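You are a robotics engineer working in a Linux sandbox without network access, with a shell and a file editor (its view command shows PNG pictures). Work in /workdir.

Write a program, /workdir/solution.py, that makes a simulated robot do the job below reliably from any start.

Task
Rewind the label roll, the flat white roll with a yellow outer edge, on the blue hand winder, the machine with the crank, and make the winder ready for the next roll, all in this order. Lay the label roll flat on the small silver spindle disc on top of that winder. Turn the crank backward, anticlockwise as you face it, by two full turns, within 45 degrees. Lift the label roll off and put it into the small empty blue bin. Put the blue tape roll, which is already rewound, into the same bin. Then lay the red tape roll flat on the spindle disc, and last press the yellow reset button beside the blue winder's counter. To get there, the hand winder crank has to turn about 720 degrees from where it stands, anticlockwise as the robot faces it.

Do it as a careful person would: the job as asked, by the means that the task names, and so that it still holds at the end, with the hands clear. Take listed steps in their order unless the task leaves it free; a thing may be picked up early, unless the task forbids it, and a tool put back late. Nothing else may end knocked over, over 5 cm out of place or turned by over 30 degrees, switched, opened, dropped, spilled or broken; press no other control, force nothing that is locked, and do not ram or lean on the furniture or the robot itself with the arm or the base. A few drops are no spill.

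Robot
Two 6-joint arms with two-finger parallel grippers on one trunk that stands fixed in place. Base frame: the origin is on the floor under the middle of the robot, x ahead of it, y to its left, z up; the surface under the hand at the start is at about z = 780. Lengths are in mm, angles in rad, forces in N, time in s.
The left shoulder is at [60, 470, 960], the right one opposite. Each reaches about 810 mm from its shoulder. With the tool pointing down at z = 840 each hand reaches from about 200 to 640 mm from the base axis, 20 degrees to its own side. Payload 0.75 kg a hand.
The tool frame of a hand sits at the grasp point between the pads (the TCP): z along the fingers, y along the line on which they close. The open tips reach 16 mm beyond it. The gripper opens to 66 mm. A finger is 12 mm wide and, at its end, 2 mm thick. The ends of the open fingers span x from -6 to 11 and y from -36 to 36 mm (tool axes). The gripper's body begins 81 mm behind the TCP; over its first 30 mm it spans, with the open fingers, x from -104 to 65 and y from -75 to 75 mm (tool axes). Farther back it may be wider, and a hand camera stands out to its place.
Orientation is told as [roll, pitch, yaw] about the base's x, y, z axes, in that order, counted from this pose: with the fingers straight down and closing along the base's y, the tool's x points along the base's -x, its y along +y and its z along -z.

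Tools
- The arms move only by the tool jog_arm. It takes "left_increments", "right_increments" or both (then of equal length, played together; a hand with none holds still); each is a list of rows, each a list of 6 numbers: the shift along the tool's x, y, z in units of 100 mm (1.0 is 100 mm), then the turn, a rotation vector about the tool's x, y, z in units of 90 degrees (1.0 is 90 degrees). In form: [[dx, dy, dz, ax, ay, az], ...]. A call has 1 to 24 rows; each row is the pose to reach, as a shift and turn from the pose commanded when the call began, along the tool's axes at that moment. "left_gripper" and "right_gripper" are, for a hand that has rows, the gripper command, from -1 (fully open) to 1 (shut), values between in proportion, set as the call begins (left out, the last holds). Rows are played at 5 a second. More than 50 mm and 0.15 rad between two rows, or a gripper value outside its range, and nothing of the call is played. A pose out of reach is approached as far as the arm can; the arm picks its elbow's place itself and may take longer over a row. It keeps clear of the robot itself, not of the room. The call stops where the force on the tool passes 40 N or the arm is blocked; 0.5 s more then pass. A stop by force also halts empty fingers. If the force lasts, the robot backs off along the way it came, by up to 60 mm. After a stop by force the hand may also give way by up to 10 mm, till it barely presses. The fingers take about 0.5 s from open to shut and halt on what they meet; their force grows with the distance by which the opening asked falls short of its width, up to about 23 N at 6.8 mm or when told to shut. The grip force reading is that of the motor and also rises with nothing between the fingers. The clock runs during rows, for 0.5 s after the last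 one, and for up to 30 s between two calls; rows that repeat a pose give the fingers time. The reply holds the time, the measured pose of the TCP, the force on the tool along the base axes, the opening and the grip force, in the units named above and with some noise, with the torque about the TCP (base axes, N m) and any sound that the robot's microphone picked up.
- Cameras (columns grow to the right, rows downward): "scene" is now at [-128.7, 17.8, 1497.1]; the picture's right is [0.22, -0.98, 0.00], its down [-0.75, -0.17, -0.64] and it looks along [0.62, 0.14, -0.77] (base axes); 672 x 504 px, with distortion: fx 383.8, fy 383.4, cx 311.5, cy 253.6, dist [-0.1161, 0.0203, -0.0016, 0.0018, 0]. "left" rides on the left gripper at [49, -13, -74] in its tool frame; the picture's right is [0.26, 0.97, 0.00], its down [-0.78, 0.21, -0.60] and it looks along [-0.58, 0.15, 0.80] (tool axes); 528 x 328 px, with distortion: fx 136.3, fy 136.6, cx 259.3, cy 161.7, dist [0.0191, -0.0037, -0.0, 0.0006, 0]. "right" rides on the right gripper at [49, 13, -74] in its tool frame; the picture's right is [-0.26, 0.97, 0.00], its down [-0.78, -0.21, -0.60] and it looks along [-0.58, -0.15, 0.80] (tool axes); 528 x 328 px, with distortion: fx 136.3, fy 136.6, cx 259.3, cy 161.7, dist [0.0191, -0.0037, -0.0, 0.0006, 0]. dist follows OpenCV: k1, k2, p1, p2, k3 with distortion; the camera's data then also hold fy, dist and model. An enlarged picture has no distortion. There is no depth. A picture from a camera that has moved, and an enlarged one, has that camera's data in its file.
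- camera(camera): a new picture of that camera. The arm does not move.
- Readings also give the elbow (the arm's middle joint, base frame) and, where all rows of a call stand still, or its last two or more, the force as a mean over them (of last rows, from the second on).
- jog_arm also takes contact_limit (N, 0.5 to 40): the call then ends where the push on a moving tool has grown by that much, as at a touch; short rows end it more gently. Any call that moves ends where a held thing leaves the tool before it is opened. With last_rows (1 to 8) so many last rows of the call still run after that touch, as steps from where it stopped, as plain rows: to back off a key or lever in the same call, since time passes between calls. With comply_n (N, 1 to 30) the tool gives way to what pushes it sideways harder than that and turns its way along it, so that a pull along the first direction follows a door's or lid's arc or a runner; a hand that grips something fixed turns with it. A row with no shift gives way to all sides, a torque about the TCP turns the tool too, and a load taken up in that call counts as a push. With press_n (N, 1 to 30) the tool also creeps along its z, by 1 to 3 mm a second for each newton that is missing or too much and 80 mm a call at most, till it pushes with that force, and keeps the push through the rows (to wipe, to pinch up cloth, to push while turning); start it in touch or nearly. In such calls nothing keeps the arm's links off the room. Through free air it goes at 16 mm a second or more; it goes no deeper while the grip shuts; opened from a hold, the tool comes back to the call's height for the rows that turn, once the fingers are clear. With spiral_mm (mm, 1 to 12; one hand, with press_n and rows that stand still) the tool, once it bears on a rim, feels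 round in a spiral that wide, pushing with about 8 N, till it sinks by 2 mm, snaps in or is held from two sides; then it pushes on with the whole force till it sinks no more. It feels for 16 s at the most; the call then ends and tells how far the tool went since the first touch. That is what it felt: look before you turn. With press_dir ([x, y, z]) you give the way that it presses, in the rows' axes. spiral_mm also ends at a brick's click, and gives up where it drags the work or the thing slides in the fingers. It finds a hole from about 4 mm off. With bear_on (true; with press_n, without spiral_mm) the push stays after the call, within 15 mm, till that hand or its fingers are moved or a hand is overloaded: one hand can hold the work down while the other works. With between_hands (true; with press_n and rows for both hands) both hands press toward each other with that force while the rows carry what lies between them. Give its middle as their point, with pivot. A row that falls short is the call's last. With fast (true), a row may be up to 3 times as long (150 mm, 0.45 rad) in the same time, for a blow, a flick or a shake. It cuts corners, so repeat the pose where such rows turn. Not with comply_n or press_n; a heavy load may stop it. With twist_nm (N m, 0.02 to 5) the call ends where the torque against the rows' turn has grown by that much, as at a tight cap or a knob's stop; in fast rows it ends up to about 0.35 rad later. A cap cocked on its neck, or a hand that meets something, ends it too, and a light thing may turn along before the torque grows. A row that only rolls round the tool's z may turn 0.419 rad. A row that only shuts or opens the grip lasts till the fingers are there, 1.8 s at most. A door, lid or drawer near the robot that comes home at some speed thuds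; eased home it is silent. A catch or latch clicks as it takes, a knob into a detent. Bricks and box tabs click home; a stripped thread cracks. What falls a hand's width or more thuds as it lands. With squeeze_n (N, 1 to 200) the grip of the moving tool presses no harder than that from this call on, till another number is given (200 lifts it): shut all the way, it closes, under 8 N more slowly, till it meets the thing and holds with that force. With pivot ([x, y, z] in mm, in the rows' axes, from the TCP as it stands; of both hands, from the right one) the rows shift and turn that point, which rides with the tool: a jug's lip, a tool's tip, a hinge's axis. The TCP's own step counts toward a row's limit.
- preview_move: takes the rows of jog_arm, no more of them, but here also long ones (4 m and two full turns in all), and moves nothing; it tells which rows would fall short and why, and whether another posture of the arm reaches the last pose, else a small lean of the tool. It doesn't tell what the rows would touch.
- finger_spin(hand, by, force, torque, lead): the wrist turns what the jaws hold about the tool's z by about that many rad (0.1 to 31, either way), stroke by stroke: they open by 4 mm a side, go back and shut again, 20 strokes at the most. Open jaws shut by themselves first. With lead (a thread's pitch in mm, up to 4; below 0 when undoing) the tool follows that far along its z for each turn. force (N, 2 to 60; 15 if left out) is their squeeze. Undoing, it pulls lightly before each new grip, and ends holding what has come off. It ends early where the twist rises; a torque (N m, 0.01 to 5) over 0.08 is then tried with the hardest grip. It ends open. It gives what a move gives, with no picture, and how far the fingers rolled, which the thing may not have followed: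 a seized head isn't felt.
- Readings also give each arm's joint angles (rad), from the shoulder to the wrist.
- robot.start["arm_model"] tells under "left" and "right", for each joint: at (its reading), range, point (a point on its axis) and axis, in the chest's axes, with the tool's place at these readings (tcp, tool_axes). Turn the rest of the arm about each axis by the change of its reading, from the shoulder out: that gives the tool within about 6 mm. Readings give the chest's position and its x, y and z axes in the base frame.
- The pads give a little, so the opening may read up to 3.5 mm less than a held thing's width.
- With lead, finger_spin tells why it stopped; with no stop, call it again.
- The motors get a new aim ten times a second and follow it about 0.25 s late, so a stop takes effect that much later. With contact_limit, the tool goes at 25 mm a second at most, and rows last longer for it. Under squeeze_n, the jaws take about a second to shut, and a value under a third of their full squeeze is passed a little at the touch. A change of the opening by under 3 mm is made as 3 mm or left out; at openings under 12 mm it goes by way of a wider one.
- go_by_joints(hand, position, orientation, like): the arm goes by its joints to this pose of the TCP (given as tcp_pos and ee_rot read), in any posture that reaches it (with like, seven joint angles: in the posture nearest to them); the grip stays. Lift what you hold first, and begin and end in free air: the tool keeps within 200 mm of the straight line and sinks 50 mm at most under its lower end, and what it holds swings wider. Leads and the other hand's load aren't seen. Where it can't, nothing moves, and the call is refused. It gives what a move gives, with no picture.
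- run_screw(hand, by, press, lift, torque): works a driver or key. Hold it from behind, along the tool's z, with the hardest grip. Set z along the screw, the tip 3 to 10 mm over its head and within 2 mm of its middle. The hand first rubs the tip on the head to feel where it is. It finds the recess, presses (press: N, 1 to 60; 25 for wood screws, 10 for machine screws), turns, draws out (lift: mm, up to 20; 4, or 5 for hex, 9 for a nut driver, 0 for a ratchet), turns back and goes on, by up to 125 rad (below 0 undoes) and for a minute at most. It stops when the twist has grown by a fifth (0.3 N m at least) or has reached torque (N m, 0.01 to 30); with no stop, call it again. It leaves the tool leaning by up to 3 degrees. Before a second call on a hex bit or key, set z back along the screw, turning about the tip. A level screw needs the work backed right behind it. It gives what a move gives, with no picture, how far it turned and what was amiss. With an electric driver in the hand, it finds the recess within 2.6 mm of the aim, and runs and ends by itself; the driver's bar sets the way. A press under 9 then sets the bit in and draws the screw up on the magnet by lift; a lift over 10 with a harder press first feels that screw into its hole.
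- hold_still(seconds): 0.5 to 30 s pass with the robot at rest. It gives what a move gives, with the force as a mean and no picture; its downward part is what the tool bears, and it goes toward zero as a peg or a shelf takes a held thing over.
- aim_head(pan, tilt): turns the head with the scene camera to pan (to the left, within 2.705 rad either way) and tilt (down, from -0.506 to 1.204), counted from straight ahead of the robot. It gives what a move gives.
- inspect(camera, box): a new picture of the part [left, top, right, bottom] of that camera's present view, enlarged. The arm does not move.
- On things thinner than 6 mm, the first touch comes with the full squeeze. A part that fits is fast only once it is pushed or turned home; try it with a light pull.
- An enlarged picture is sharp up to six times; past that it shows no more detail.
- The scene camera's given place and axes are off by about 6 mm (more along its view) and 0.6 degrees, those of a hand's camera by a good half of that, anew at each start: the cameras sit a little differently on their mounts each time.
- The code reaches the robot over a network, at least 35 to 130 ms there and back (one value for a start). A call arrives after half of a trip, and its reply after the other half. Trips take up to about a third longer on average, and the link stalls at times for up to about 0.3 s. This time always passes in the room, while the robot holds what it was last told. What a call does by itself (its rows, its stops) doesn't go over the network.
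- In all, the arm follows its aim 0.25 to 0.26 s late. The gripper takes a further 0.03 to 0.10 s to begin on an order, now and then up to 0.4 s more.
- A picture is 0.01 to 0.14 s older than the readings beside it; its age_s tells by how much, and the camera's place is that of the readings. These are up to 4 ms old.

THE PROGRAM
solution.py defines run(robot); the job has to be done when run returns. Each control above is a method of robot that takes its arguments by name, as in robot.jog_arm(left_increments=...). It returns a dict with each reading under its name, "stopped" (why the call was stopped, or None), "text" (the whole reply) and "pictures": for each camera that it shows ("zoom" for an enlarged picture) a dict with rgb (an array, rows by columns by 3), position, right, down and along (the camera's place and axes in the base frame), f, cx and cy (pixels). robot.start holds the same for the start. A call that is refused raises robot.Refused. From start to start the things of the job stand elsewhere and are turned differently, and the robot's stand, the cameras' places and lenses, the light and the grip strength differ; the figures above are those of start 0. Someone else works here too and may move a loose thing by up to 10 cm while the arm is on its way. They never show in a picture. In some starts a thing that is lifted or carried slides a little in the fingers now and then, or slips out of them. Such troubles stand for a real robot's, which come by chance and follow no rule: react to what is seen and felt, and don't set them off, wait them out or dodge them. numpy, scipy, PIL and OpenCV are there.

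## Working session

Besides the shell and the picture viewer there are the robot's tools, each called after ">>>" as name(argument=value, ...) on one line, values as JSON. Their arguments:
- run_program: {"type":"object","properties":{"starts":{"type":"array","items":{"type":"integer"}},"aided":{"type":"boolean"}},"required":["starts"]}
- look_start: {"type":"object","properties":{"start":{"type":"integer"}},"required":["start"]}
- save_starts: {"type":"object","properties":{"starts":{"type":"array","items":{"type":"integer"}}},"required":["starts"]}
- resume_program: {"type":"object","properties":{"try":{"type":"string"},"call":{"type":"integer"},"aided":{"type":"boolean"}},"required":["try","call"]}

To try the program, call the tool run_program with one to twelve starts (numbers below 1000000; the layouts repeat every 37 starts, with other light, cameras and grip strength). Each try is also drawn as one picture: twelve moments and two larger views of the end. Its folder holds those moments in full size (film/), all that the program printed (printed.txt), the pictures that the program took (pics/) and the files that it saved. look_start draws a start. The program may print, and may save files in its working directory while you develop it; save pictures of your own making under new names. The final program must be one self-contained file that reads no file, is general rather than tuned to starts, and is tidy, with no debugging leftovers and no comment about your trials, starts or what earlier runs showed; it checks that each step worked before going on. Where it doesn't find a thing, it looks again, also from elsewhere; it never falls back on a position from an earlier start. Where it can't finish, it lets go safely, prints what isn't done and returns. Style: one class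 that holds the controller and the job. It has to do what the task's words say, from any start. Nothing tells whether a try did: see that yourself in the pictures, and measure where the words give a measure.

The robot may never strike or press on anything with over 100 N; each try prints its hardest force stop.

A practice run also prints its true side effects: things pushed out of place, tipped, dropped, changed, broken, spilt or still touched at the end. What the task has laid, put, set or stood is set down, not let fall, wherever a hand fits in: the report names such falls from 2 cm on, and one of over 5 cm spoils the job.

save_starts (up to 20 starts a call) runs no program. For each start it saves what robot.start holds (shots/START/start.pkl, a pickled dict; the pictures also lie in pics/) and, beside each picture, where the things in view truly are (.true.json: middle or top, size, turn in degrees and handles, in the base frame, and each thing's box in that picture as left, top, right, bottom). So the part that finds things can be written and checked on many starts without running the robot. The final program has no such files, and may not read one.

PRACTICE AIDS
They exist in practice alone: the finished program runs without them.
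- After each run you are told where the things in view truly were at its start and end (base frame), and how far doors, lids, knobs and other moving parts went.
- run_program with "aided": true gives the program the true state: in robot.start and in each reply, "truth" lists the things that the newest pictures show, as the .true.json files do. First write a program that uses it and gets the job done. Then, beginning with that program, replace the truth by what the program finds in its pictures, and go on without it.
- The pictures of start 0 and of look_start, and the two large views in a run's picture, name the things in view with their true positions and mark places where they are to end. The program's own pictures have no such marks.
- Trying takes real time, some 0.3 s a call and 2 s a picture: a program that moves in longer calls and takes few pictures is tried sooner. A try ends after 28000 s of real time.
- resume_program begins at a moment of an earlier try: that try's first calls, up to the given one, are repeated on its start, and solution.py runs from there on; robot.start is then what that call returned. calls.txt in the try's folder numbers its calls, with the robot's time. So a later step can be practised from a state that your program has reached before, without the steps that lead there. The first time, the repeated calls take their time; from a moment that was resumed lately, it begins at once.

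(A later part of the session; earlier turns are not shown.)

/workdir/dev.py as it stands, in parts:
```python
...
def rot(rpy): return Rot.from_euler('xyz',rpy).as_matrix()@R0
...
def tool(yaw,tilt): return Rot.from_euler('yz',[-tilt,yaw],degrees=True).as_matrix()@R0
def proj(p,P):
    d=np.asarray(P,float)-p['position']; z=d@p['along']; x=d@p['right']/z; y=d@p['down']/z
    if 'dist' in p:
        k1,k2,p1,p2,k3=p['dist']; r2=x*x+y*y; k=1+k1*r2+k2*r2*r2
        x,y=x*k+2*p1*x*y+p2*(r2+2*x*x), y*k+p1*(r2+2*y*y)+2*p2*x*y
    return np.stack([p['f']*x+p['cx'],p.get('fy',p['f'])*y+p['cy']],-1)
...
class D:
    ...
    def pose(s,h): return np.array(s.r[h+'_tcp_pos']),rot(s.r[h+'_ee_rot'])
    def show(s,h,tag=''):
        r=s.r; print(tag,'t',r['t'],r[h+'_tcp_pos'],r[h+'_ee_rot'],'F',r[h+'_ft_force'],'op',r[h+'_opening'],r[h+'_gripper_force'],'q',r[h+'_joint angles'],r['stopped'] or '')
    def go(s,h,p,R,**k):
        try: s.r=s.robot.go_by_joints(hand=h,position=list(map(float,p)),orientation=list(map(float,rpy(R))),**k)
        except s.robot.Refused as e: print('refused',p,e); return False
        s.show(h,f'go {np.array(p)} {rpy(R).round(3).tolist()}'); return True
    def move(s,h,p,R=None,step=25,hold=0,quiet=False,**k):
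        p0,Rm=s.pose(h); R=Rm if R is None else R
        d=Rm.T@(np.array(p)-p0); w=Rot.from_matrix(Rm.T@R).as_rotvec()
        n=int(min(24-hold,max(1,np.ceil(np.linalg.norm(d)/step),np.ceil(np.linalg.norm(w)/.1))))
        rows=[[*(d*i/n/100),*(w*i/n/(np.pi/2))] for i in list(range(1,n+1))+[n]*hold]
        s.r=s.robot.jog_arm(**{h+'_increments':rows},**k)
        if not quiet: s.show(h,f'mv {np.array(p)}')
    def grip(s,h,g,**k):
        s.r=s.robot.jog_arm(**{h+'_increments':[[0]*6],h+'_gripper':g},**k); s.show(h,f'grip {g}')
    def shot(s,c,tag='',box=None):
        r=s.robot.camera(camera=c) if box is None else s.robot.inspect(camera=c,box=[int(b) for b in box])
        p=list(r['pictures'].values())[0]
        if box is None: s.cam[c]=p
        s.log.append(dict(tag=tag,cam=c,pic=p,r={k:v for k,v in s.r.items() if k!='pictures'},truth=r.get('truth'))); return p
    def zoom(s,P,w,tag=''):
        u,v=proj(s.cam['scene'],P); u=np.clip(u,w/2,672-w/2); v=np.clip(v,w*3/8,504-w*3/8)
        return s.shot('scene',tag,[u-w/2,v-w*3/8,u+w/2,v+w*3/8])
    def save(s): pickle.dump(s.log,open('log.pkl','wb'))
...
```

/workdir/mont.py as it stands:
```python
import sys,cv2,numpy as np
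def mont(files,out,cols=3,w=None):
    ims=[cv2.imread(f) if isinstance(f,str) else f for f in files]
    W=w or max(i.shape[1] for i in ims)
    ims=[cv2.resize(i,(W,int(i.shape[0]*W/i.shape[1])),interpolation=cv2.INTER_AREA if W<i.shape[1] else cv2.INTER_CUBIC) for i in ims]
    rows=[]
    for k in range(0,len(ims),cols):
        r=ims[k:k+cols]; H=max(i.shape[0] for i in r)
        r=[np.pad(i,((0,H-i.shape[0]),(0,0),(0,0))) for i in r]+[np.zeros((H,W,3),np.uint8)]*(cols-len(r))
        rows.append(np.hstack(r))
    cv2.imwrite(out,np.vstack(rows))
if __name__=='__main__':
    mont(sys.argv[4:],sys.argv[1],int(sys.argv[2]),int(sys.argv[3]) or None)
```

```bash
cd /workdir
cat > fit0.py <<'E'
from dev import *
def circle(c,r,n=48,ax=2):
    a=np.arange(n)*2*np.pi/n; i,j=[(1,2),(2,0),(0,1)][ax]
    P=np.zeros((n,3));T=np.zeros((n,3)); P[:,i]=r*np.cos(a);P[:,j]=r*np.sin(a);T[:,i]=-np.sin(a);T[:,j]=np.cos(a)
    return np.hstack([P+c,T])
def lines(pts,step=8,closed=True):
    pts=np.array(pts,float); out=[]
    for a,b in zip(pts,np.roll(pts,-1,0) if closed else pts[1:]):
        l=np.linalg.norm(b-a); n=max(1,int(l/step)); t=(np.arange(n)+.5)/n
        out.append(np.hstack([a+np.outer(t,b-a),np.tile((b-a)/l,(n,1))]))
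    return np.vstack(out)
def rect(x,y0,y1,z0,z1,step=8): return lines([[x,y0,z0],[x,y1,z0],[x,y1,z1],[x,y0,z1]],step)
def fit(p,M,pivot,sig,x=None,widths=(12,6,3,2),mask=None):
    im=cv2.GaussianBlur(np.sqrt(p['rgb'].astype(np.float32)/255),(0,0),.8); H,W=im.shape[:2]
    x=np.zeros(6) if x is None else np.array(x,float)
    def place(x): R=Rot.from_rotvec(x[3:]).as_matrix(); return (M[:,:3]-pivot)@R.T+pivot+x[:3], M[:,3:]@R.T
    for w in widths:
        P,T=place(x); u=proj(p,P); t=proj(p,P+.2*T)-u; t/=np.linalg.norm(t,axis=1)[:,None]; n=t[:,::-1]*[1,-1]
        ok=((P-p['position'])@p['along']>20)&(u[:,0]>3)&(u[:,0]<W-4)&(u[:,1]>3)&(u[:,1]<H-4)
        if mask is not None: ok&=cv2.remap(mask,u[:,:1].astype(np.float32),u[:,1:].astype(np.float32),cv2.INTER_NEAREST)[:,0]==0
        s=np.arange(-w-1,w+1.01,.5); g=(u[:,None]+s[None,:,None]*n[:,None]).astype(np.float32)
        v=cv2.remap(im,g[...,0],g[...,1],cv2.INTER_LINEAR,borderMode=cv2.BORDER_REPLICATE)
        e=np.linalg.norm(v[:,2:]-v[:,:-2],axis=2); s=s[1:-1]
        pk=(e[:,1:-1]>=e[:,:-2])&(e[:,1:-1]>e[:,2:])&(e[:,1:-1]>.02)
        sc=pk*np.sqrt(e[:,1:-1])*np.exp(-.5*(s[1:-1]/w)**2); k=sc.argmax(1)+1; i=np.arange(len(k))
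        a,b,c=e[i,k-1],e[i,k],e[i,k+1]; off=s[k]+.25*(a-c)/np.minimum(a-2*b+c,-1e-9)
        good=ok&(sc.max(1)>0); tgt=u+off[:,None]*n
        for _ in range(4):
            f=lambda x:((proj(p,place(x)[0])-tgt)*n).sum(1)[good]
            r=f(x); st=np.array([.1]*3+[.001]*3); J=np.stack([(f(x+np.eye(6)[j]*st[j])-r)/st[j] for j in range(6)],1)
            wt=1/(1+(r/max(.6,w/4))**2)**2
            A=J.T@(J*wt[:,None])+np.diag(1/sig**2); x=x-np.linalg.solve(A,J.T@(wt*r)+x/sig**2)
    return x,(np.abs(r)<1).sum()/max(1,ok.sum()),proj(p,place(x)[0])[ok],np.sqrt(np.diag(np.linalg.inv(A)))
def coarse(p,M,span,mask=None):
    im=cv2.GaussianBlur(np.sqrt(p['rgb'].astype(np.float32)/255),(0,0),1.5)
    gx=cv2.Sobel(im,cv2.CV_32F,1,0)/8; gy=cv2.Sobel(im,cv2.CV_32F,0,1)/8
    a=(gx*gx-gy*gy).sum(2); b=(2*gx*gy).sum(2); m=(gx*gx+gy*gy).sum(2)+.012**2; a/=m;b/=m
    if mask is not None: a*=mask==0; b*=mask==0
    best=(-9,)
    for dz in (-10,0,10):
      for rr in (-.08,-.04,0,.04,.08):
        c=M[:,:3].mean(0); R=Rot.from_rotvec(p['along']*rr).as_matrix(); P=(M[:,:3]-c)@R.T+c+p['along']*dz
        u=proj(p,P); t=proj(p,P+.2*M[:,3:]@R.T)-u; ang=2*np.arctan2(t[:,0],-t[:,1])
        S=np.zeros((2*span+1,)*2,np.float32); A=np.pad(a,span*2);B=np.pad(b,span*2)
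        for (x,y),an in zip(np.round(u).astype(int),ang):
            if -span<=x<a.shape[1]+span and -span<=y<a.shape[0]+span:
                sl=np.s_[y+span:y+3*span+1,x+span:x+3*span+1]; S+=A[sl]*np.cos(an)+B[sl]*np.sin(an)
        j,i=np.unravel_index(S.argmax(),S.shape)
        if S.max()/len(M)>best[0]:
            z=(c-p['position'])@p['along']; best=(S.max()/len(M),p['along']*dz+((i-span)*p['right']+(j-span)*p['down'])*z/p['f'],p['along']*rr,c)
    return best
if __name__=='__main__':
    L=pickle.load(open('runs/005_start0/log.pkl','rb')); ims=[]
    front=np.vstack([rect(579,90,410,790,920),rect(579,140,360,904,916),rect(575,146,234,846,882,5),circle([560,115,860],11.5,16,0)])
    top=np.vstack([circle([690,340,944],35),circle([686,170,933],70),lines([[795,80,930],[795,420,930],[580,420,930]],closed=False)])
    H=[l for l in L if l['cam']=='left']
    mask=cv2.dilate((np.max([l['pic']['rgb'].max(2) for l in H],0)<110).astype(np.uint8),np.ones((5,5),np.uint8))
    for l in H:
        p=l['pic']; tcp=np.array(l['r']['left_tcp_pos']); R=rot(l['r']['left_ee_rot'])
        M={'tag':np.vstack([circle([336,92,806],45.5),circle([336,92,806],24.5)]),'spin':top}.get(l['tag'],front)
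        s,t,w,c=coarse(p,M,30,mask); x0=np.r_[t+np.cross(w,tcp-c),w]
        x,q,u,sd=fit(p,M,tcp,np.array([15,15,15,.08,.08,.08]),x0,(8,6,4,3,2,2),mask)
        print(l['tag'],round(s,2),round(q,2),'dp',-x[:3],'dR',-np.degrees(x[3:]),'tool',-R.T@np.degrees(x[3:]),'sd',sd[:3],np.degrees(sd[3:]),l['r']['left_joint angles'])
        im=cv2.resize(p['rgb'][...,::-1],None,fx=2,fy=2,interpolation=cv2.INTER_CUBIC)
        for a in u: cv2.circle(im,tuple(int(round(k*2+.5)) for k in a),1,(0,0,255),-1)
        ims.append(im[:450,150:850])
    from mont import mont; mont(ims,'v/a.png',4,480)
E
python3 fit0.py
```

```text
tag 0.83 0.67 dp [-1.8 -9.   2.4] dR [1.4 2.2 0.3] tool [ 1.   2.4 -0.3] sd [2.8 2.8 1.5] [1.6 1.5 4.5] [0.862, 0.496, 0.0, 1.494, -0.003, 1.176, -0.094]
tag 0.78 0.54 dp [ 1.8 -4.2  2.6] dR [-0.9  2.6  0.2] tool [ 2.4  0.8 -1. ] sd [1.9 2.1 0.9] [0.8 0.8 4.5] [0.853, 0.349, 0.0, 1.819, 0.052, 0.67, -0.141]
tag 0.68 0.57 dp [14.1 -5.9 -4.8] dR [-2.2  7.7  0.7] tool [ 5.6  2.6 -5.2] sd [1.8 2.1 0.9] [0.9 0.7 4.5] [0.834, 0.258, 0.0, 2.103, 0.586, 0.152, -0.682]
tag 0.7 0.47 dp [10.5  0.7 -3.5] dR [-2.2  4.2  0.6] tool [ 2.4  3.2 -2.6] sd [2.9 1.1 0.9] [0.7 0.7 4.5] [1.058, 0.258, 0.0, 2.103, 2.059, -0.485, -1.531]
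spin 0.5 0.81 dp [-2.   4.9  6.8] dR [-4.2  2.4  3.5] tool [ 1.4  1.7 -5.6] sd [0.4 0.5 0.6] [0.2 0.3 0.3] [0.15, 0.513, 0.0, 1.082, 0.021, 0.867, -0.031]
crank 0.72 0.94 dp [-7.2  2.8  1.1] dR [-4.5  0.5  3.5] tool [ 1.4 -0.3 -5.6] sd [1.6 1.6 0.7] [0.3 0.3 0.3] [0.382, -0.187, 0.0, 2.03, -0.22, 0.658, 0.339]
crank 0.63 0.86 dp [-7.6  3.8 -0.8] dR [-4.2  0.2  4.2] tool [ 0.9  0.1 -5.8] sd [1.1 1.  0.7] [0.2 0.3 0.2] [0.429, -0.07, 0.0, 2.091, -0.457, 0.576, 0.745]
btn 0.53 0.91 dp [ 3.4 14.   0.3] dR [-4.1  2.1  4. ] tool [-0.5  0.6 -6. ] sd [0.7 0.8 0.7] [0.1 0.4 0.2] [0.78, 0.353, 0.0, 1.998, -1.855, 0.361, 2.135]
```

View /workdir/v/a.png

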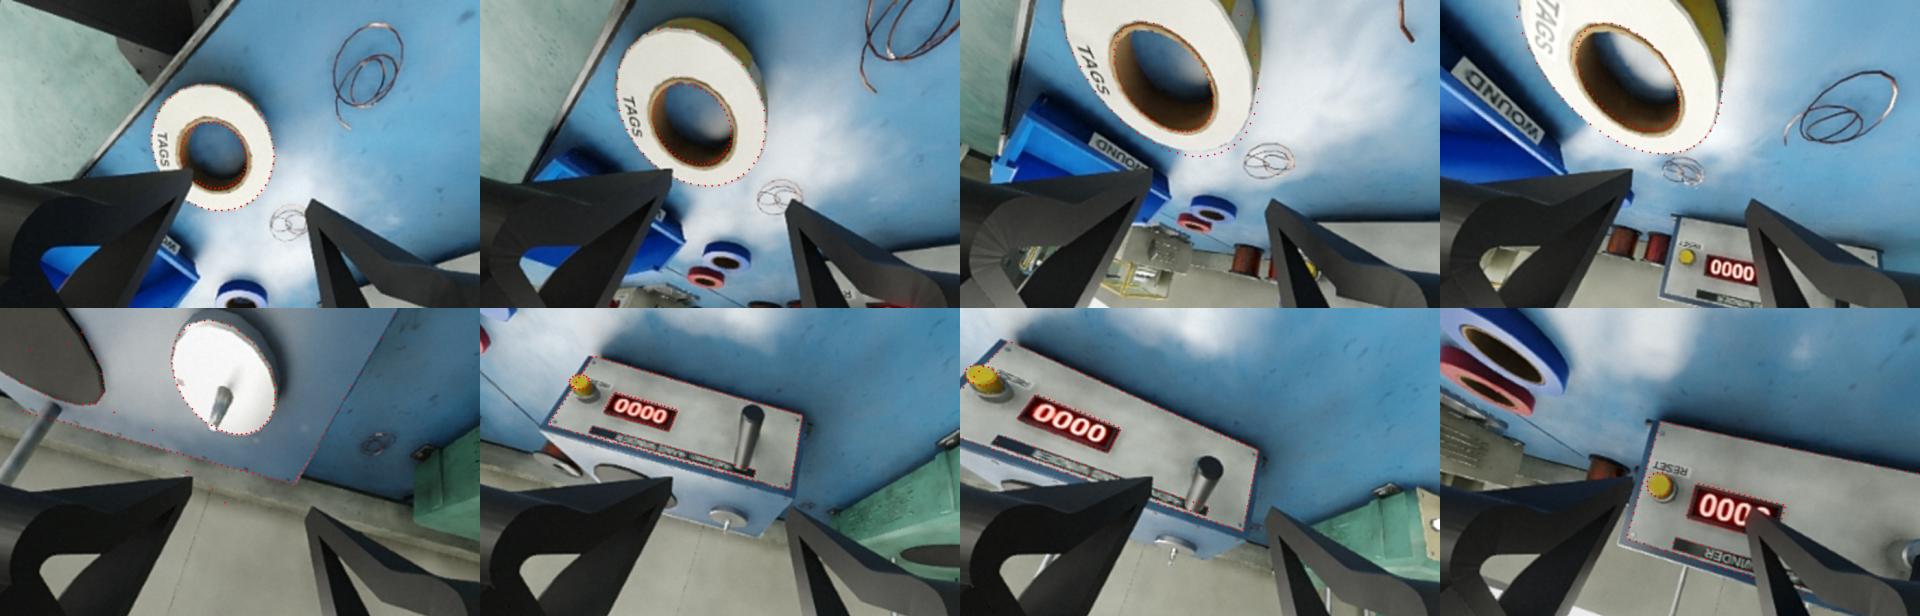

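```bash
cd /workdir; cat > solution.py <<'E'
import sys; sys.path.insert(0,'/workdir')
from dev import *
def run(robot):
    d=D(robot); h='left'
    d.r=robot.aim_head(pan=0.15,tilt=0.8); d.shot('scene','s')
    R=tool(0,28)@Rot.from_euler('z',5.7,degrees=True).as_matrix()
    P=np.array([510,337,920.])
    d.go(h,P+[-20,0,80],R); d.move(h,P+[0,0,40],R); d.move(h,P,R); d.move(h,P,R); d.shot('left','pre')
    d.grip(h,1); d.shot('left','grip'); d.zoom([539,340,880],200,'z')
    c=lambda a:np.array([0,55*np.sin(a),55*np.cos(a)])
    a=0
    for k in range(8):
        rows=[[*(R.T@(c(a+np.radians(10*i))-c(a))/100),0,0,0] for i in range(1,10)]
        d.r=robot.jog_arm(left_increments=rows); a+=np.pi/2; d.show(h,f'q{k}')
        T=[t for t in robot.camera(camera='left')['truth'] if 'crank' in t['name']]; print(T[0]['now'],T[0]['handles'])
        d.shot('left','turn')
        if d.r['stopped']: print(d.r['text']); break
    d.grip(h,-1); d.move(h,d.pose(h)[0]+[-20,0,60]); d.shot('scene','s'); d.zoom([600,300,900],200,'z')
    d.save()
E
cat > last.py <<'E'
import pickle,cv2,glob,sys
from mont import mont
f=sorted(glob.glob('runs/*/log.pkl'))[-1]; L=pickle.load(open(f,'rb'))
ims=[l['pic']['rgb'][...,::-1] for l in L if l['tag']!='s']
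mont(ims,'v/a.png',int(sys.argv[1]),int(sys.argv[2]))
E
```

```text
(no output)
```

>>> run_program(starts=[0], aided=true)

```text
start 0: the program ran to its end; ended at 16 s after 23 calls; force stops 1, the hardest at 40 N; side effects: none; picture: runs/007_start0/film.png
truly, at the start (base frame, mm): tag roll middle [336.0, 92.0, 793.0], turned -46.0 degrees; hand winder spindle top [690.0, 340.0, 944.0], turned -90.0 degrees; hand winder crank middle [539.0, 340.0, 900.0], turned to -0.0 degrees (shut 0.0, open 360.0); wound bin middle [360.0, -115.0, 815.0], turned -180.0 degrees; tape roll middle [522.0, -25.0, 789.0], turned -99.0 degrees; tape roll middle [583.0, -128.0, 789.0], turned -90.0 degrees; hand winder reset button middle [566.0, 115.0, 860.0], slid to -0.0 (shut 0.0, open 6.0); wire offcut middle [309.0, 345.0, 784.0], turned 58.0 degrees; wire offcut middle [355.0, 210.0, 784.0], turned -1.0 degrees; slot liner former power switch middle [564.0, -460.0, 842.0], turned to 0.0 degrees (shut 0.0, open 90.0); wire offcut middle [440.0, 107.0, 784.0], turned -111.0 degrees; slot liner former guard middle [688.0, -505.0, 978.0], turned to -0.0 degrees (shut 0.0, open 95.0); hand winder spindle middle [690.0, 340.0, 939.0], turned to -0.0 degrees (shut 0.0, open 360.0)
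truly, at the end (base frame, mm): tag roll middle [336.0, 92.0, 793.0], turned -46.0 degrees; hand winder spindle top [690.0, 340.0, 944.0], turned 149.0 degrees; hand winder crank middle [539.0, 362.0, 838.0], turned to -140.2 degrees (shut 0.0, open 360.0); wound bin middle [360.0, -115.0, 815.0], turned -180.0 degrees; tape roll middle [522.0, -25.0, 789.0], turned -99.0 degrees; tape roll middle [583.0, -128.0, 789.0], turned -90.0 degrees; hand winder reset button middle [566.0, 115.0, 860.0], slid to -0.0 (shut 0.0, open 6.0); wire offcut middle [309.0, 345.0, 784.0], turned 58.0 degrees; hand winder spindle middle [690.0, 340.0, 939.0], turned to -841.3 degrees (shut 0.0, open 360.0); wire offcut middle [355.0, 210.0, 784.0], turned -1.0 degrees; coil winding bench second drawer middle [467.0, 240.0, 627.0], slid to 0.0 (shut 0.0, open 340.0); wire offcut middle [440.0, 107.0, 784.0], turned -111.0 degrees; coil winder start button middle [516.0, 710.0, 845.0], slid to -0.0 (shut 0.0, open 6.0); bobbin middle [386.0, 745.0, 800.0], turned 180.0 degrees; wire offcut middle [847.0, 549.0, 784.0], turned 180.0 degrees; coil winder reset button middle [516.0, 780.0, 845.0], slid to -0.0 (shut 0.0, open 6.0)
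truly, parts that move: hand winder crank turns from 0 (shut) to 360 (open) degrees: -0 at the start, -140.2 to -0 on the way, -140.2 at the end; hand winder reset button slides from 0 (shut) to 6 (open) mm: -0 at the start, -0 to -0 on the way, -0 at the end; slot liner former power switch turns from 0 (shut) to 90 (open) degrees: 0 at the start, 0 to 0 on the way, 0 at the end; slot liner former guard turns from 0 (shut) to 95 (open) degrees: -0 at the start, -0 to -0 on the way, -0 at the end; hand winder spindle turns from 0 (shut) to 360 (open) degrees: -0 at the start, -841.3 to -0 on the way, -841.3 at the end; coil winding bench second drawer slides from 0 (shut) to 340 (open) mm: 0 at the start, 0 to 0 on the way, 0 at the end; coil winder start button slides from 0 (shut) to 6 (open) mm: -0 at the start, -0 to -0 on the way, -0 at the end; coil winder reset button slides from 0 (shut) to 6 (open) mm: -0 at the start, -0 to -0 on the way, -0 at the end
-0.121] F [2.7, -2.2, 6.0] op 66.0 0.1 q [0.36, 0.141, 0.0, 1.812, -0.246, 0.745, 0.396] 
mv [510. 337. 920.] t 4.9 [511.3, 337.7, 920.3] [0.056, -0.494, -0.113] F [2.6, -3.2, 6.1] op 66.0 0.1 q [0.356, 0.201, 0.0, 1.88, -0.293, 0.614, 0.457] 
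mv [510. 337. 920.] t 5.7 [511.3, 337.9, 918.8] [0.05, -0.492, -0.108] F [1.5, -1.0, 4.3] op 66.0 0.0 q [0.354, 0.202, 0.0, 1.88, -0.29, 0.613, 0.459] 
grip 1 t 6.9 [510.2, 337.0, 918.3] [0.049, -0.487, -0.108] F [-7.2, 1.9, 0.7] op 17.1 22.7 q [0.358, 0.204, 0.0, 1.88, -0.286, 0.614, 0.457] 
q0 t 9.4 [509.8, 386.2, 866.5] [0.045, -0.487, -0.112] F [0.2, -4.4, 8.5] op 14.9 22.9 q [0.227, 0.26, 0.0, 2.004, -0.25, 0.412, 0.332] 
-74.3 [[514.0, 393.0, 880.0]]
q1 t 11.9 [510.0, 367.7, 799.5] [0.075, -0.459, -0.08] F [-11.0, 24.9, 0.9] op 13.0 22.9 q [0.297, 0.442, 0.0, 1.991, -0.562, 0.321, 0.733] 
-139.6 [[514.0, 376.0, 823.0]]
q2 t 13.2 [510.7, 368.8, 799.7] [0.103, -0.438, -0.075] F [2.6, -1.6, 2.6] op 13.6 22.7 q [0.307, 0.45, 0.0, 1.967, -0.571, 0.375, 0.752] stopped in row 4 (left hand): the force on the tool passed its limit at 40 N (the readings are from after the stop); the commanded pose is now the measured one
-140.2 [[514.0, 375.0, 823.0]]
t: 13.2
left_tcp_pos: [510.7, 368.8, 799.7]
left_ee_rot: [0.103, -0.438, -0.075]
left_ft_force: [2.6, -1.6, 2.6]
left_torque: [0.0, 0.09, -0.36]
left_opening: 13.6
left_gripper_force: 22.7
left_joint angles: [0.307, 0.45, 0.0, 1.967, -0.571, 0.375, 0.752]
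left_elbow: [235.0, 414.0, 1203.9]
right_tcp_pos: [300.1, -470.4, 1158.2]
right_ee_rot: [0.003, 0.01, -0.005]
right_ft_force: [-0.6, 0.6, -1.1]
right_torque: [-0.03, -0.12, -0.06]
right_opening: 66.0
right_gripper_force: 0.0
right_joint angles: [-0.003, -0.333, 0.0, 1.583, 0.003, 1.904, 0.002]
right_elbow: [17.9, -470.2, 1263.0]
left joints allow a turn about the tool's z of: [3.84, -2.269]
chest position: [-0.2, 0.1, 960.0]
chest axes: [[1.0, -0.0001, 0.0002], [0.0001, 1.0, 0.0], [-0.0002, 0.0, 1.0]]
head pan, tilt: [0.152, 0.799]
stops so far: 1, the hardest at 40 N
stopped in row 4 (left hand): the force on the tool passed its limit at 40 N (the readings are from after the stop); the commanded pose is now the measured one
grip -1 t 14.5 [512.1, 369.6, 801.3] [0.089, -0.452, -0.054] F [4.3, -1.5, 2.5] op 65.7 0.1 q [0.302, 0.445, 0.0, 1.972, -0.583, 0.36, 0.778] 
mv [492.1 369.6 861.3] t 15.7 [493.3, 368.4, 853.1] [0.091, -0.44, -0.058] F [12.9, -2.7, -6.3] op 65.7 0.0 q [0.318, 0.283, 0.0, 2.009, -0.435, 0.483, 0.628]
```

```bash
cd /workdir; python3 last.py 4 420
```

```text
(no output)
```

View /workdir/v/a.png

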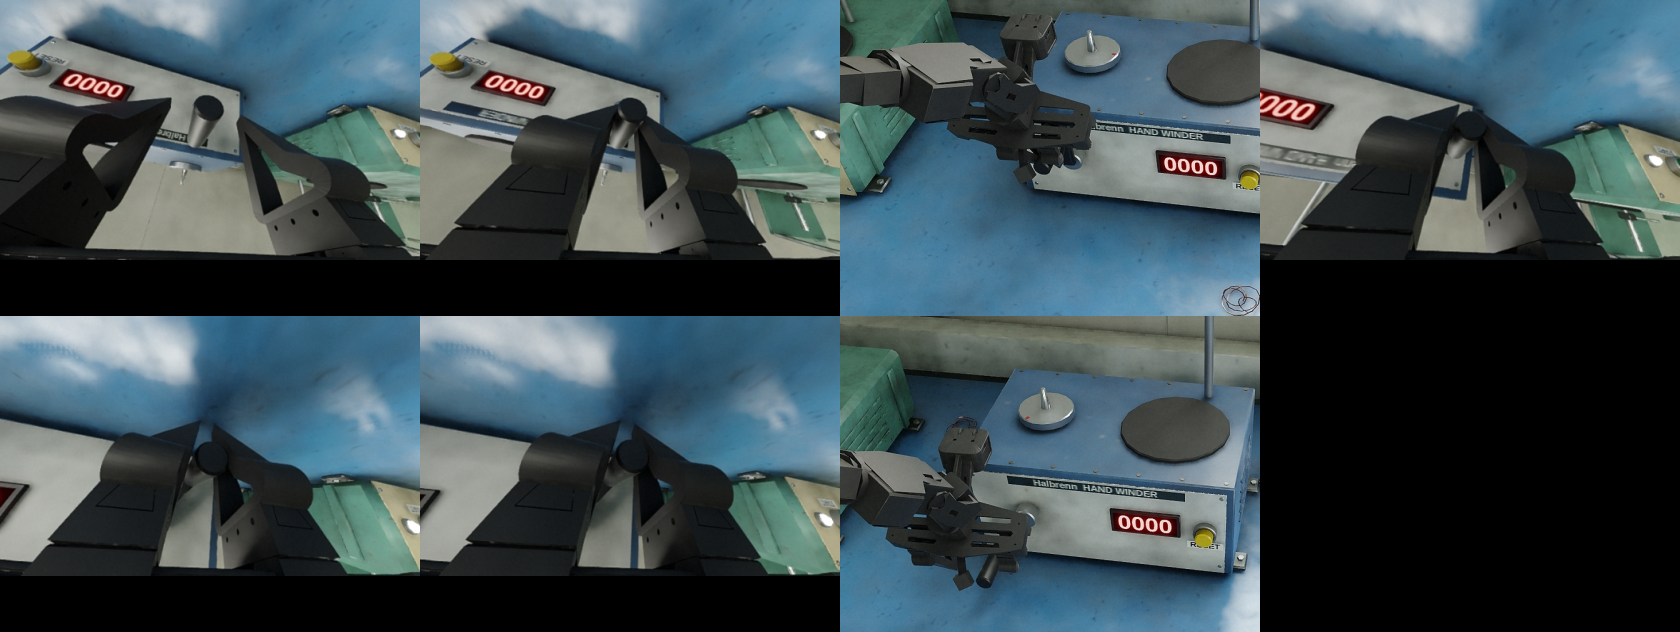

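```bash
cd /workdir
cat > meas2.py <<'E'
from fit0 import *
import json
for f,c,h in (('006',[336,92,806],26),('007',[522,-25,799],19),('007',[583,-128,799],19)):
    p={k:np.array(v) if isinstance(v,list) else v for k,v in json.load(open(f'runs/004_start0/pics/{f}_zoom.json')).items()}
    p['rgb']=cv2.imread(f'runs/004_start0/pics/{f}_zoom.png')[...,::-1]
    x=np.array([-3.127,-3.486,6.86,0.004,0.001,0.008]); R=Rot.from_rotvec(x[3:]).as_matrix(); p['position']=p['position']+x[:3]
    for k in ('right','down','along'): p[k]=R@p[k]
    ro,ri=(45.5,27) if h==26 else (38,21.5)
    x,q,u,sd=fit(p,np.vstack([circle(c,ro,80),circle(c,ri,80)]),np.array(c),np.array([10,10,1e-3,1e-4,1e-4,1e-4]),None,(20,12,8,6))
    c=c+x[:3]; print(c,q)
    for r in np.arange(16,50,.75):
        u=proj(p,circle(c,r,90)[:,:3]).astype(np.float32); v=cv2.remap(np.ascontiguousarray(p['rgb']),u[:,:1],u[:,1:],cv2.INTER_LINEAR)[:,0]
        if abs(r-ri)<4.5 or abs(r-ro)<3: print(r,np.median(v,0).astype(int),end='; ')
    print()
E
python3 meas2.py
cat > solution.py <<'E'
import sys; sys.path.insert(0,'/workdir')
from dev import *
from fit0 import *
def tr(robot,n,c='left'): return [(t['centre'],t['tilt']) for t in robot.camera(camera=c)['truth'] if n==t['name']]
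def run(robot):
    d=D(robot); h='left'
    d.r=robot.aim_head(pan=0.15,tilt=0.8); d.shot('scene','s')
    E=Rot.from_euler('z',5.7,degrees=True).as_matrix()
    for name,c,top,ro,ri in (('tape roll',np.array([522,-25,799.]),19,38,21.5),):
        T=tool(-47,38); R=T@E; mid=(ro+ri-2.5)/2
        P=c+T[:,1]*mid+[0,0,7]+3*np.array([np.cos(-.82),np.sin(-.82),0])
        d.go(h,P-T[:,2]*70+[0,0,30],R); d.grip(h,-.3); d.move(h,P-T[:,2]*40,R); d.move(h,P-T[:,2]*40,R)
        p=d.shot('left','pre'); tcp=d.pose(h)[0]
        M=np.vstack([circle(c,ro),circle(c,ri)]); mask=cv2.dilate((p['rgb'].max(2)<40).astype(np.uint8),np.ones((3,3),np.uint8))*0
        s,t,w,cc=coarse(p,M,30,mask); x,q,u,sd=fit(p,M,tcp,np.array([15,15,15,.08,.08,.08]),np.r_[t+np.cross(w,tcp-cc),w],(8,6,4,3,2,2),mask)
        print(s,q,x[:3],np.degrees(x[3:])); P=P+x[:3]
        d.move(h,P-T[:,2]*25,R); d.move(h,P,R); d.move(h,P,R); d.shot('left','at'); d.zoom(c,112,'z')
        d.grip(h,1); d.shot('left','g'); print(tr(robot,name))
        d.move(h,P+[0,0,60],R); d.shot('left','g'); print(tr(robot,name))
        d.move(h,[450,100,1030],tool(-40,38)@E)
        T=tool(-10,38); R=T@E; S=np.array([690,340,944+top])+T[:,1]*(mid+3)+[3,0,7]+[2,-5,-7]
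        d.move(h,S+[-100,0,60],R); d.move(h,S+[-50,0,45],R); d.shot('left','a'); d.move(h,S+[0,0,45],R); d.move(h,S+[0,0,40],R); d.shot('left','over'); print(tr(robot,name)); d.zoom([690,340,960],112,'z')
        d.move(h,S+[0,0,15],R);print(tr(robot,name)); 
        for dz in (5,0,-4,-8):
            d.move(h,S+[0,0,dz],R);print(tr(robot,name))
        d.shot('left','down'); d.zoom([690,340,960],112,'z')
        d.grip(h,1-2*28/66); print(tr(robot,name)); d.shot('left','open')
        d.move(h,d.pose(h)[0]-T[:,2]*30+[0,0,20],R); print(tr(robot,name)); d.shot('left','away')
    d.save()
E
```

```text
[334.8  91.7 806. ] 0.4625
22.75 [60 48 30]; 23.5 [65 49 31]; 24.25 [68 51 32]; 25.0 [70 52 33]; 25.75 [74 56 34]; 26.5 [74 56 33]; 27.25 [110  92  60]; 28.0 [142 121  79]; 28.75 [143 122  80]; 29.5 [127 116  88]; 30.25 [168 169 157]; 31.0 [195 199 191]; 43.0 [196 201 194]; 43.75 [196 201 194]; 44.5 [196 200 194]; 45.25 [196 200 193]; 46.0 [196 201 193]; 46.75 [193 198 190]; 47.5 [156 160 150]; 48.25 [ 98 107 105]; 
[521.5 -26.2 799. ] 0.35625
17.5 [30 25 19]; 18.25 [31 26 19]; 19.0 [31 26 20]; 19.75 [32 27 20]; 20.5 [32 27 20]; 21.25 [46 38 25]; 22.0 [104  86  64]; 22.75 [128 115  92]; 23.5 [88 77 78]; 24.25 [100  93  87]; 25.0 [133 120 101]; 25.75 [142 160 194]; 35.5 [162 176 204]; 36.25 [162 175 203]; 37.0 [161 176 204]; 37.75 [158 173 200]; 38.5 [161 175 203]; 39.25 [163 178 199]; 40.0 [137 160 190]; 40.75 [131 150 176]; 
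[ 582.4 -128.6  799. ] 0.375
17.5 [31 29 22]; 18.25 [34 30 22]; 19.0 [36 33 24]; 19.75 [37 34 25]; 20.5 [38 33 26]; 21.25 [47 40 26]; 22.0 [85 70 53]; 22.75 [133 116  88]; 23.5 [132 103  73]; 24.25 [113  85  57]; 25.0 [125  90  67]; 25.75 [168 114 111]; 35.5 [187 145 144]; 36.25 [188 146 145]; 37.0 [187 146 145]; 37.75 [183 139 141]; 38.5 [171 134 137]; 39.25 [136 131 143]; 40.0 [115  84  98]; 40.75 [105 123 148]; 
```

>>> run_program(starts=[0], aided=true)

```text
start 0: the program ran to its end; ended at 27 s after 45 calls; force stops 0; side effects: hand winder rotor is still touched; arm tape is still touched; picture: runs/008_start0/film.png
truly, at the start (base frame, mm): tag roll middle [336.0, 92.0, 793.0], turned -46.0 degrees; hand winder spindle top [690.0, 340.0, 944.0], turned -90.0 degrees; hand winder crank middle [539.0, 340.0, 900.0], turned to -0.0 degrees (shut 0.0, open 360.0); wound bin middle [360.0, -115.0, 815.0], turned -180.0 degrees; tape roll middle [522.0, -25.0, 789.0], turned -99.0 degrees; tape roll middle [583.0, -128.0, 789.0], turned -90.0 degrees; hand winder reset button middle [566.0, 115.0, 860.0], slid to -0.0 (shut 0.0, open 6.0); wire offcut middle [309.0, 345.0, 784.0], turned 58.0 degrees; wire offcut middle [355.0, 210.0, 784.0], turned -1.0 degrees; slot liner former power switch middle [564.0, -460.0, 842.0], turned to 0.0 degrees (shut 0.0, open 90.0); wire offcut middle [440.0, 107.0, 784.0], turned -111.0 degrees; slot liner former guard middle [688.0, -505.0, 978.0], turned to -0.0 degrees (shut 0.0, open 95.0); hand winder spindle middle [690.0, 340.0, 939.0], turned to -0.0 degrees (shut 0.0, open 360.0)
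truly, at the end (base frame, mm): tag roll middle [336.0, 92.0, 793.0], turned -46.0 degrees; hand winder spindle top [690.0, 340.0, 944.0], turned -31.0 degrees; hand winder crank middle [539.0, 334.0, 899.0], turned to 9.8 degrees (shut 0.0, open 360.0); wound bin middle [360.0, -115.0, 815.0], turned -180.0 degrees; tape roll middle [685.0, 345.0, 953.0], turned 0.0 degrees; tape roll middle [583.0, -128.0, 789.0], turned -90.0 degrees; hand winder reset button middle [566.0, 115.0, 860.0], slid to -0.0 (shut 0.0, open 6.0); hand winder spindle middle [690.0, 340.0, 939.0], turned to 58.9 degrees (shut 0.0, open 360.0); wire offcut middle [847.0, 549.0, 784.0], turned 180.0 degrees; coil winder start button middle [516.0, 710.0, 845.0], slid to -0.0 (shut 0.0, open 6.0); wire offcut middle [440.0, 107.0, 784.0], turned -111.0 degrees; wire offcut middle [355.0, 210.0, 784.0], turned -1.0 degrees; slot liner former power switch middle [564.0, -460.0, 842.0], turned to 0.0 degrees (shut 0.0, open 90.0); wire offcut middle [309.0, 345.0, 784.0], turned 58.0 degrees; coil winding bench second drawer middle [467.0, 240.0, 627.0], slid to 0.0 (shut 0.0, open 340.0); wire spool middle [830.0, 0.0, 825.0], turned -180.0 degrees
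truly, parts that move: hand winder crank turns from 0 (shut) to 360 (open) degrees: -0 at the start, -0 to 9.8 on the way, 9.8 at the end; hand winder reset button slides from 0 (shut) to 6 (open) mm: -0 at the start, -0 to -0 on the way, -0 at the end; slot liner former power switch turns from 0 (shut) to 90 (open) degrees: 0 at the start, 0 to 0 on the way, 0 at the end; slot liner former guard turns from 0 (shut) to 95 (open) degrees: -0 at the start, -0 to -0 on the way, -0 at the end; hand winder spindle turns from 0 (shut) to 360 (open) degrees: -0 at the start, -0 to 58.9 on the way, 58.9 at the end; coil winding bench second drawer slides from 0 (shut) to 340 (open) mm: 0 at the start, 0 to 0 on the way, 0 at the end; coil winder start button slides from 0 (shut) to 6 (open) mm: -0 at the start, -0 to -0 on the way, -0 at the end
 0.0, 0.979, 0.042, 0.618, -0.166] 
[([517.0, -28.0, 815.0], 1), ([583.0, -128.0, 789.0], 0)]
mv [ 450  100 1030] t 14.0 [450.2, 98.7, 1041.7] [0.077, -0.69, -0.829] F [12.5, -13.8, 0.0] op 13.0 23.3 q [0.777, 0.19, 0.0, 1.541, -0.065, 0.721, 0.007] 
mv [ 600.5  366.  1023. ] t 17.1 [593.6, 369.9, 1031.7] [0.051, -0.668, -0.283] F [-17.0, 2.8, -5.3] op 12.1 22.7 q [0.18, 0.22, 0.0, 1.524, 0.021, 0.73, -0.098] 
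mv [ 650.5  366.  1008. ] t 18.4 [650.8, 365.8, 1008.1] [0.066, -0.66, -0.293] F [-20.9, 3.2, -6.0] op 12.1 22.7 q [0.171, 0.433, 0.0, 1.278, 0.014, 0.77, -0.106] 
mv [ 700.5  366.  1008. ] t 19.6 [701.1, 367.1, 1007.8] [0.089, -0.656, -0.309] F [-26.1, 3.5, -7.3] op 12.1 23.0 q [0.159, 0.641, 0.0, 0.929, 0.003, 0.913, -0.122] 
mv [ 700.5  366.  1003. ] t 20.3 [702.8, 366.8, 1006.8] [0.084, -0.66, -0.3] F [6.8, -1.3, 7.4] op 12.1 23.2 q [0.159, 0.646, 0.0, 0.923, 0.005, 0.909, -0.117] 
[([705.0, 340.0, 990.0], 8), ([583.0, -128.0, 789.0], 0)]
mv [700.5 366.  978. ] t 21.5 [701.1, 365.6, 976.5] [0.072, -0.661, -0.292] F [7.1, -1.6, 5.0] op 12.1 23.1 q [0.159, 0.646, 0.0, 1.026, 0.016, 0.808, -0.117] 
[([703.0, 339.0, 960.0], 8), ([583.0, -128.0, 789.0], 0)]
mv [700.5 366.  968. ] t 22.4 [702.3, 365.2, 974.7] [0.07, -0.679, -0.292] F [17.6, -3.1, 13.0] op 12.1 22.4 q [0.157, 0.641, 0.0, 1.047, 0.019, 0.773, -0.117] 
[([705.0, 339.0, 960.0], 9), ([583.0, -128.0, 789.0], 0)]
mv [700.5 366.  963. ] t 23.2 [702.2, 365.3, 974.6] [0.07, -0.684, -0.295] F [16.6, -2.9, 18.4] op 12.1 23.2 q [0.157, 0.637, 0.0, 1.054, 0.024, 0.764, -0.124] 
[([705.0, 339.0, 960.0], 10), ([583.0, -128.0, 789.0], 0)]
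mv [700.5 366.  959. ] t 24.0 [702.3, 366.0, 974.2] [0.075, -0.688, -0.293] F [18.7, -3.6, 22.9] op 12.1 23.0 q [0.157, 0.634, 0.0, 1.065, 0.016, 0.752, -0.117] 
[([705.0, 339.0, 960.0], 10), ([583.0, -128.0, 789.0], 0)]
mv [700.5 366.  955. ] t 24.8 [702.5, 366.0, 974.0] [0.078, -0.695, -0.293] F [12.3, -2.3, 26.5] op 12.4 22.9 q [0.157, 0.63, 0.0, 1.075, 0.014, 0.738, -0.115] 
[([705.0, 339.0, 960.0], 10), ([583.0, -128.0, 789.0], 0)]
grip 0.1515151515151515 t 25.9 [699.9, 364.3, 962.0] [0.089, -0.672, -0.311] F [11.5, -2.4, 21.6] op 28.5 0.9 q [0.162, 0.642, 0.0, 1.084, 0.007, 0.74, -0.122] 
[([701.0, 343.0, 953.0], 0), ([583.0, -128.0, 789.0], 0)]
mv [ 681.7  367.5 1005.6] t 27.0 [682.1, 366.0, 960.9] [0.07, -0.588, -0.306] F [22.5, -6.0, 4.6] op 28.5 1.0 q [0.162, 0.618, 0.0, 1.096, 0.014, 0.836, -0.127] 
[([685.0, 345.0, 953.0], 0), ([583.0, -128.0, 789.0], 0)]
```

```bash
cd /workdir; python3 last.py 4 480; cut -c1-130 runs/008_start0/printed.txt | head -12
```

```text
go [515.5  23.8 891.2] [0.077, -0.659, -0.946] t 3.4 [513.3, 28.7, 881.5] [0.07, -0.635, -0.932] F [-9.4, 10.0, 2.9] op 66.0 0.0 q
grip -0.3 t 4.3 [513.6, 28.2, 881.2] [0.074, -0.637, -0.94] F [-12.3, 12.2, 1.4] op 43.1 0.1 q [0.763, 0.686, 0.0, 1.272, 0.063, 0
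mv [528.1  10.3 837.5] t 5.3 [527.0, 11.6, 836.9] [0.075, -0.649, -0.946] F [-14.6, 13.1, 3.0] op 43.1 0.1 q [0.766, 0.822, 0.0, 1
mv [528.1  10.3 837.5] t 6.0 [529.4, 8.6, 838.3] [0.08, -0.669, -0.949] F [-7.3, 8.3, 3.8] op 43.1 0.0 q [0.766, 0.827, 0.0, 1.173
0.82282615 0.9375 [-5.2 -4.7 -3.6] [ 3.1 -2.7 -0.2]
mv [529.2  -1.2 822.1] t 7.1 [529.3, -0.7, 821.0] [0.078, -0.661, -0.948] F [-15.8, 16.3, 2.8] op 43.1 0.1 q [0.78, 0.881, 0.0, 1.
mv [539.7 -12.4 802.4] t 8.0 [539.8, -12.5, 803.0] [0.08, -0.659, -0.948] F [-17.2, 19.1, 3.3] op 43.1 0.1 q [0.782, 0.976, 0.0, 1
mv [539.7 -12.4 802.4] t 8.7 [540.5, -13.5, 803.0] [0.08, -0.659, -0.948] F [-18.7, 19.0, 2.1] op 43.1 0.0 q [0.782, 0.981, 0.0, 0
grip 1 t 10.0 [540.7, -14.3, 803.8] [0.079, -0.662, -0.946] F [-13.3, 13.3, 2.8] op 13.6 23.0 q [0.782, 0.981, 0.0, 0.988, 0.045, 
[([525.0, -32.0, 790.0], 1), ([583.0, -128.0, 789.0], 0)]
mv [539.7 -12.4 862.4] t 11.3 [534.5, -9.2, 829.0] [0.068, -0.613, -0.942] F [-1.8, 2.2, -8.7] op 13.3 23.1 q [0.784, 0.93, 0.0, 0
[([517.0, -28.0, 815.0], 1), ([583.0, -128.0, 789.0], 0)]
```

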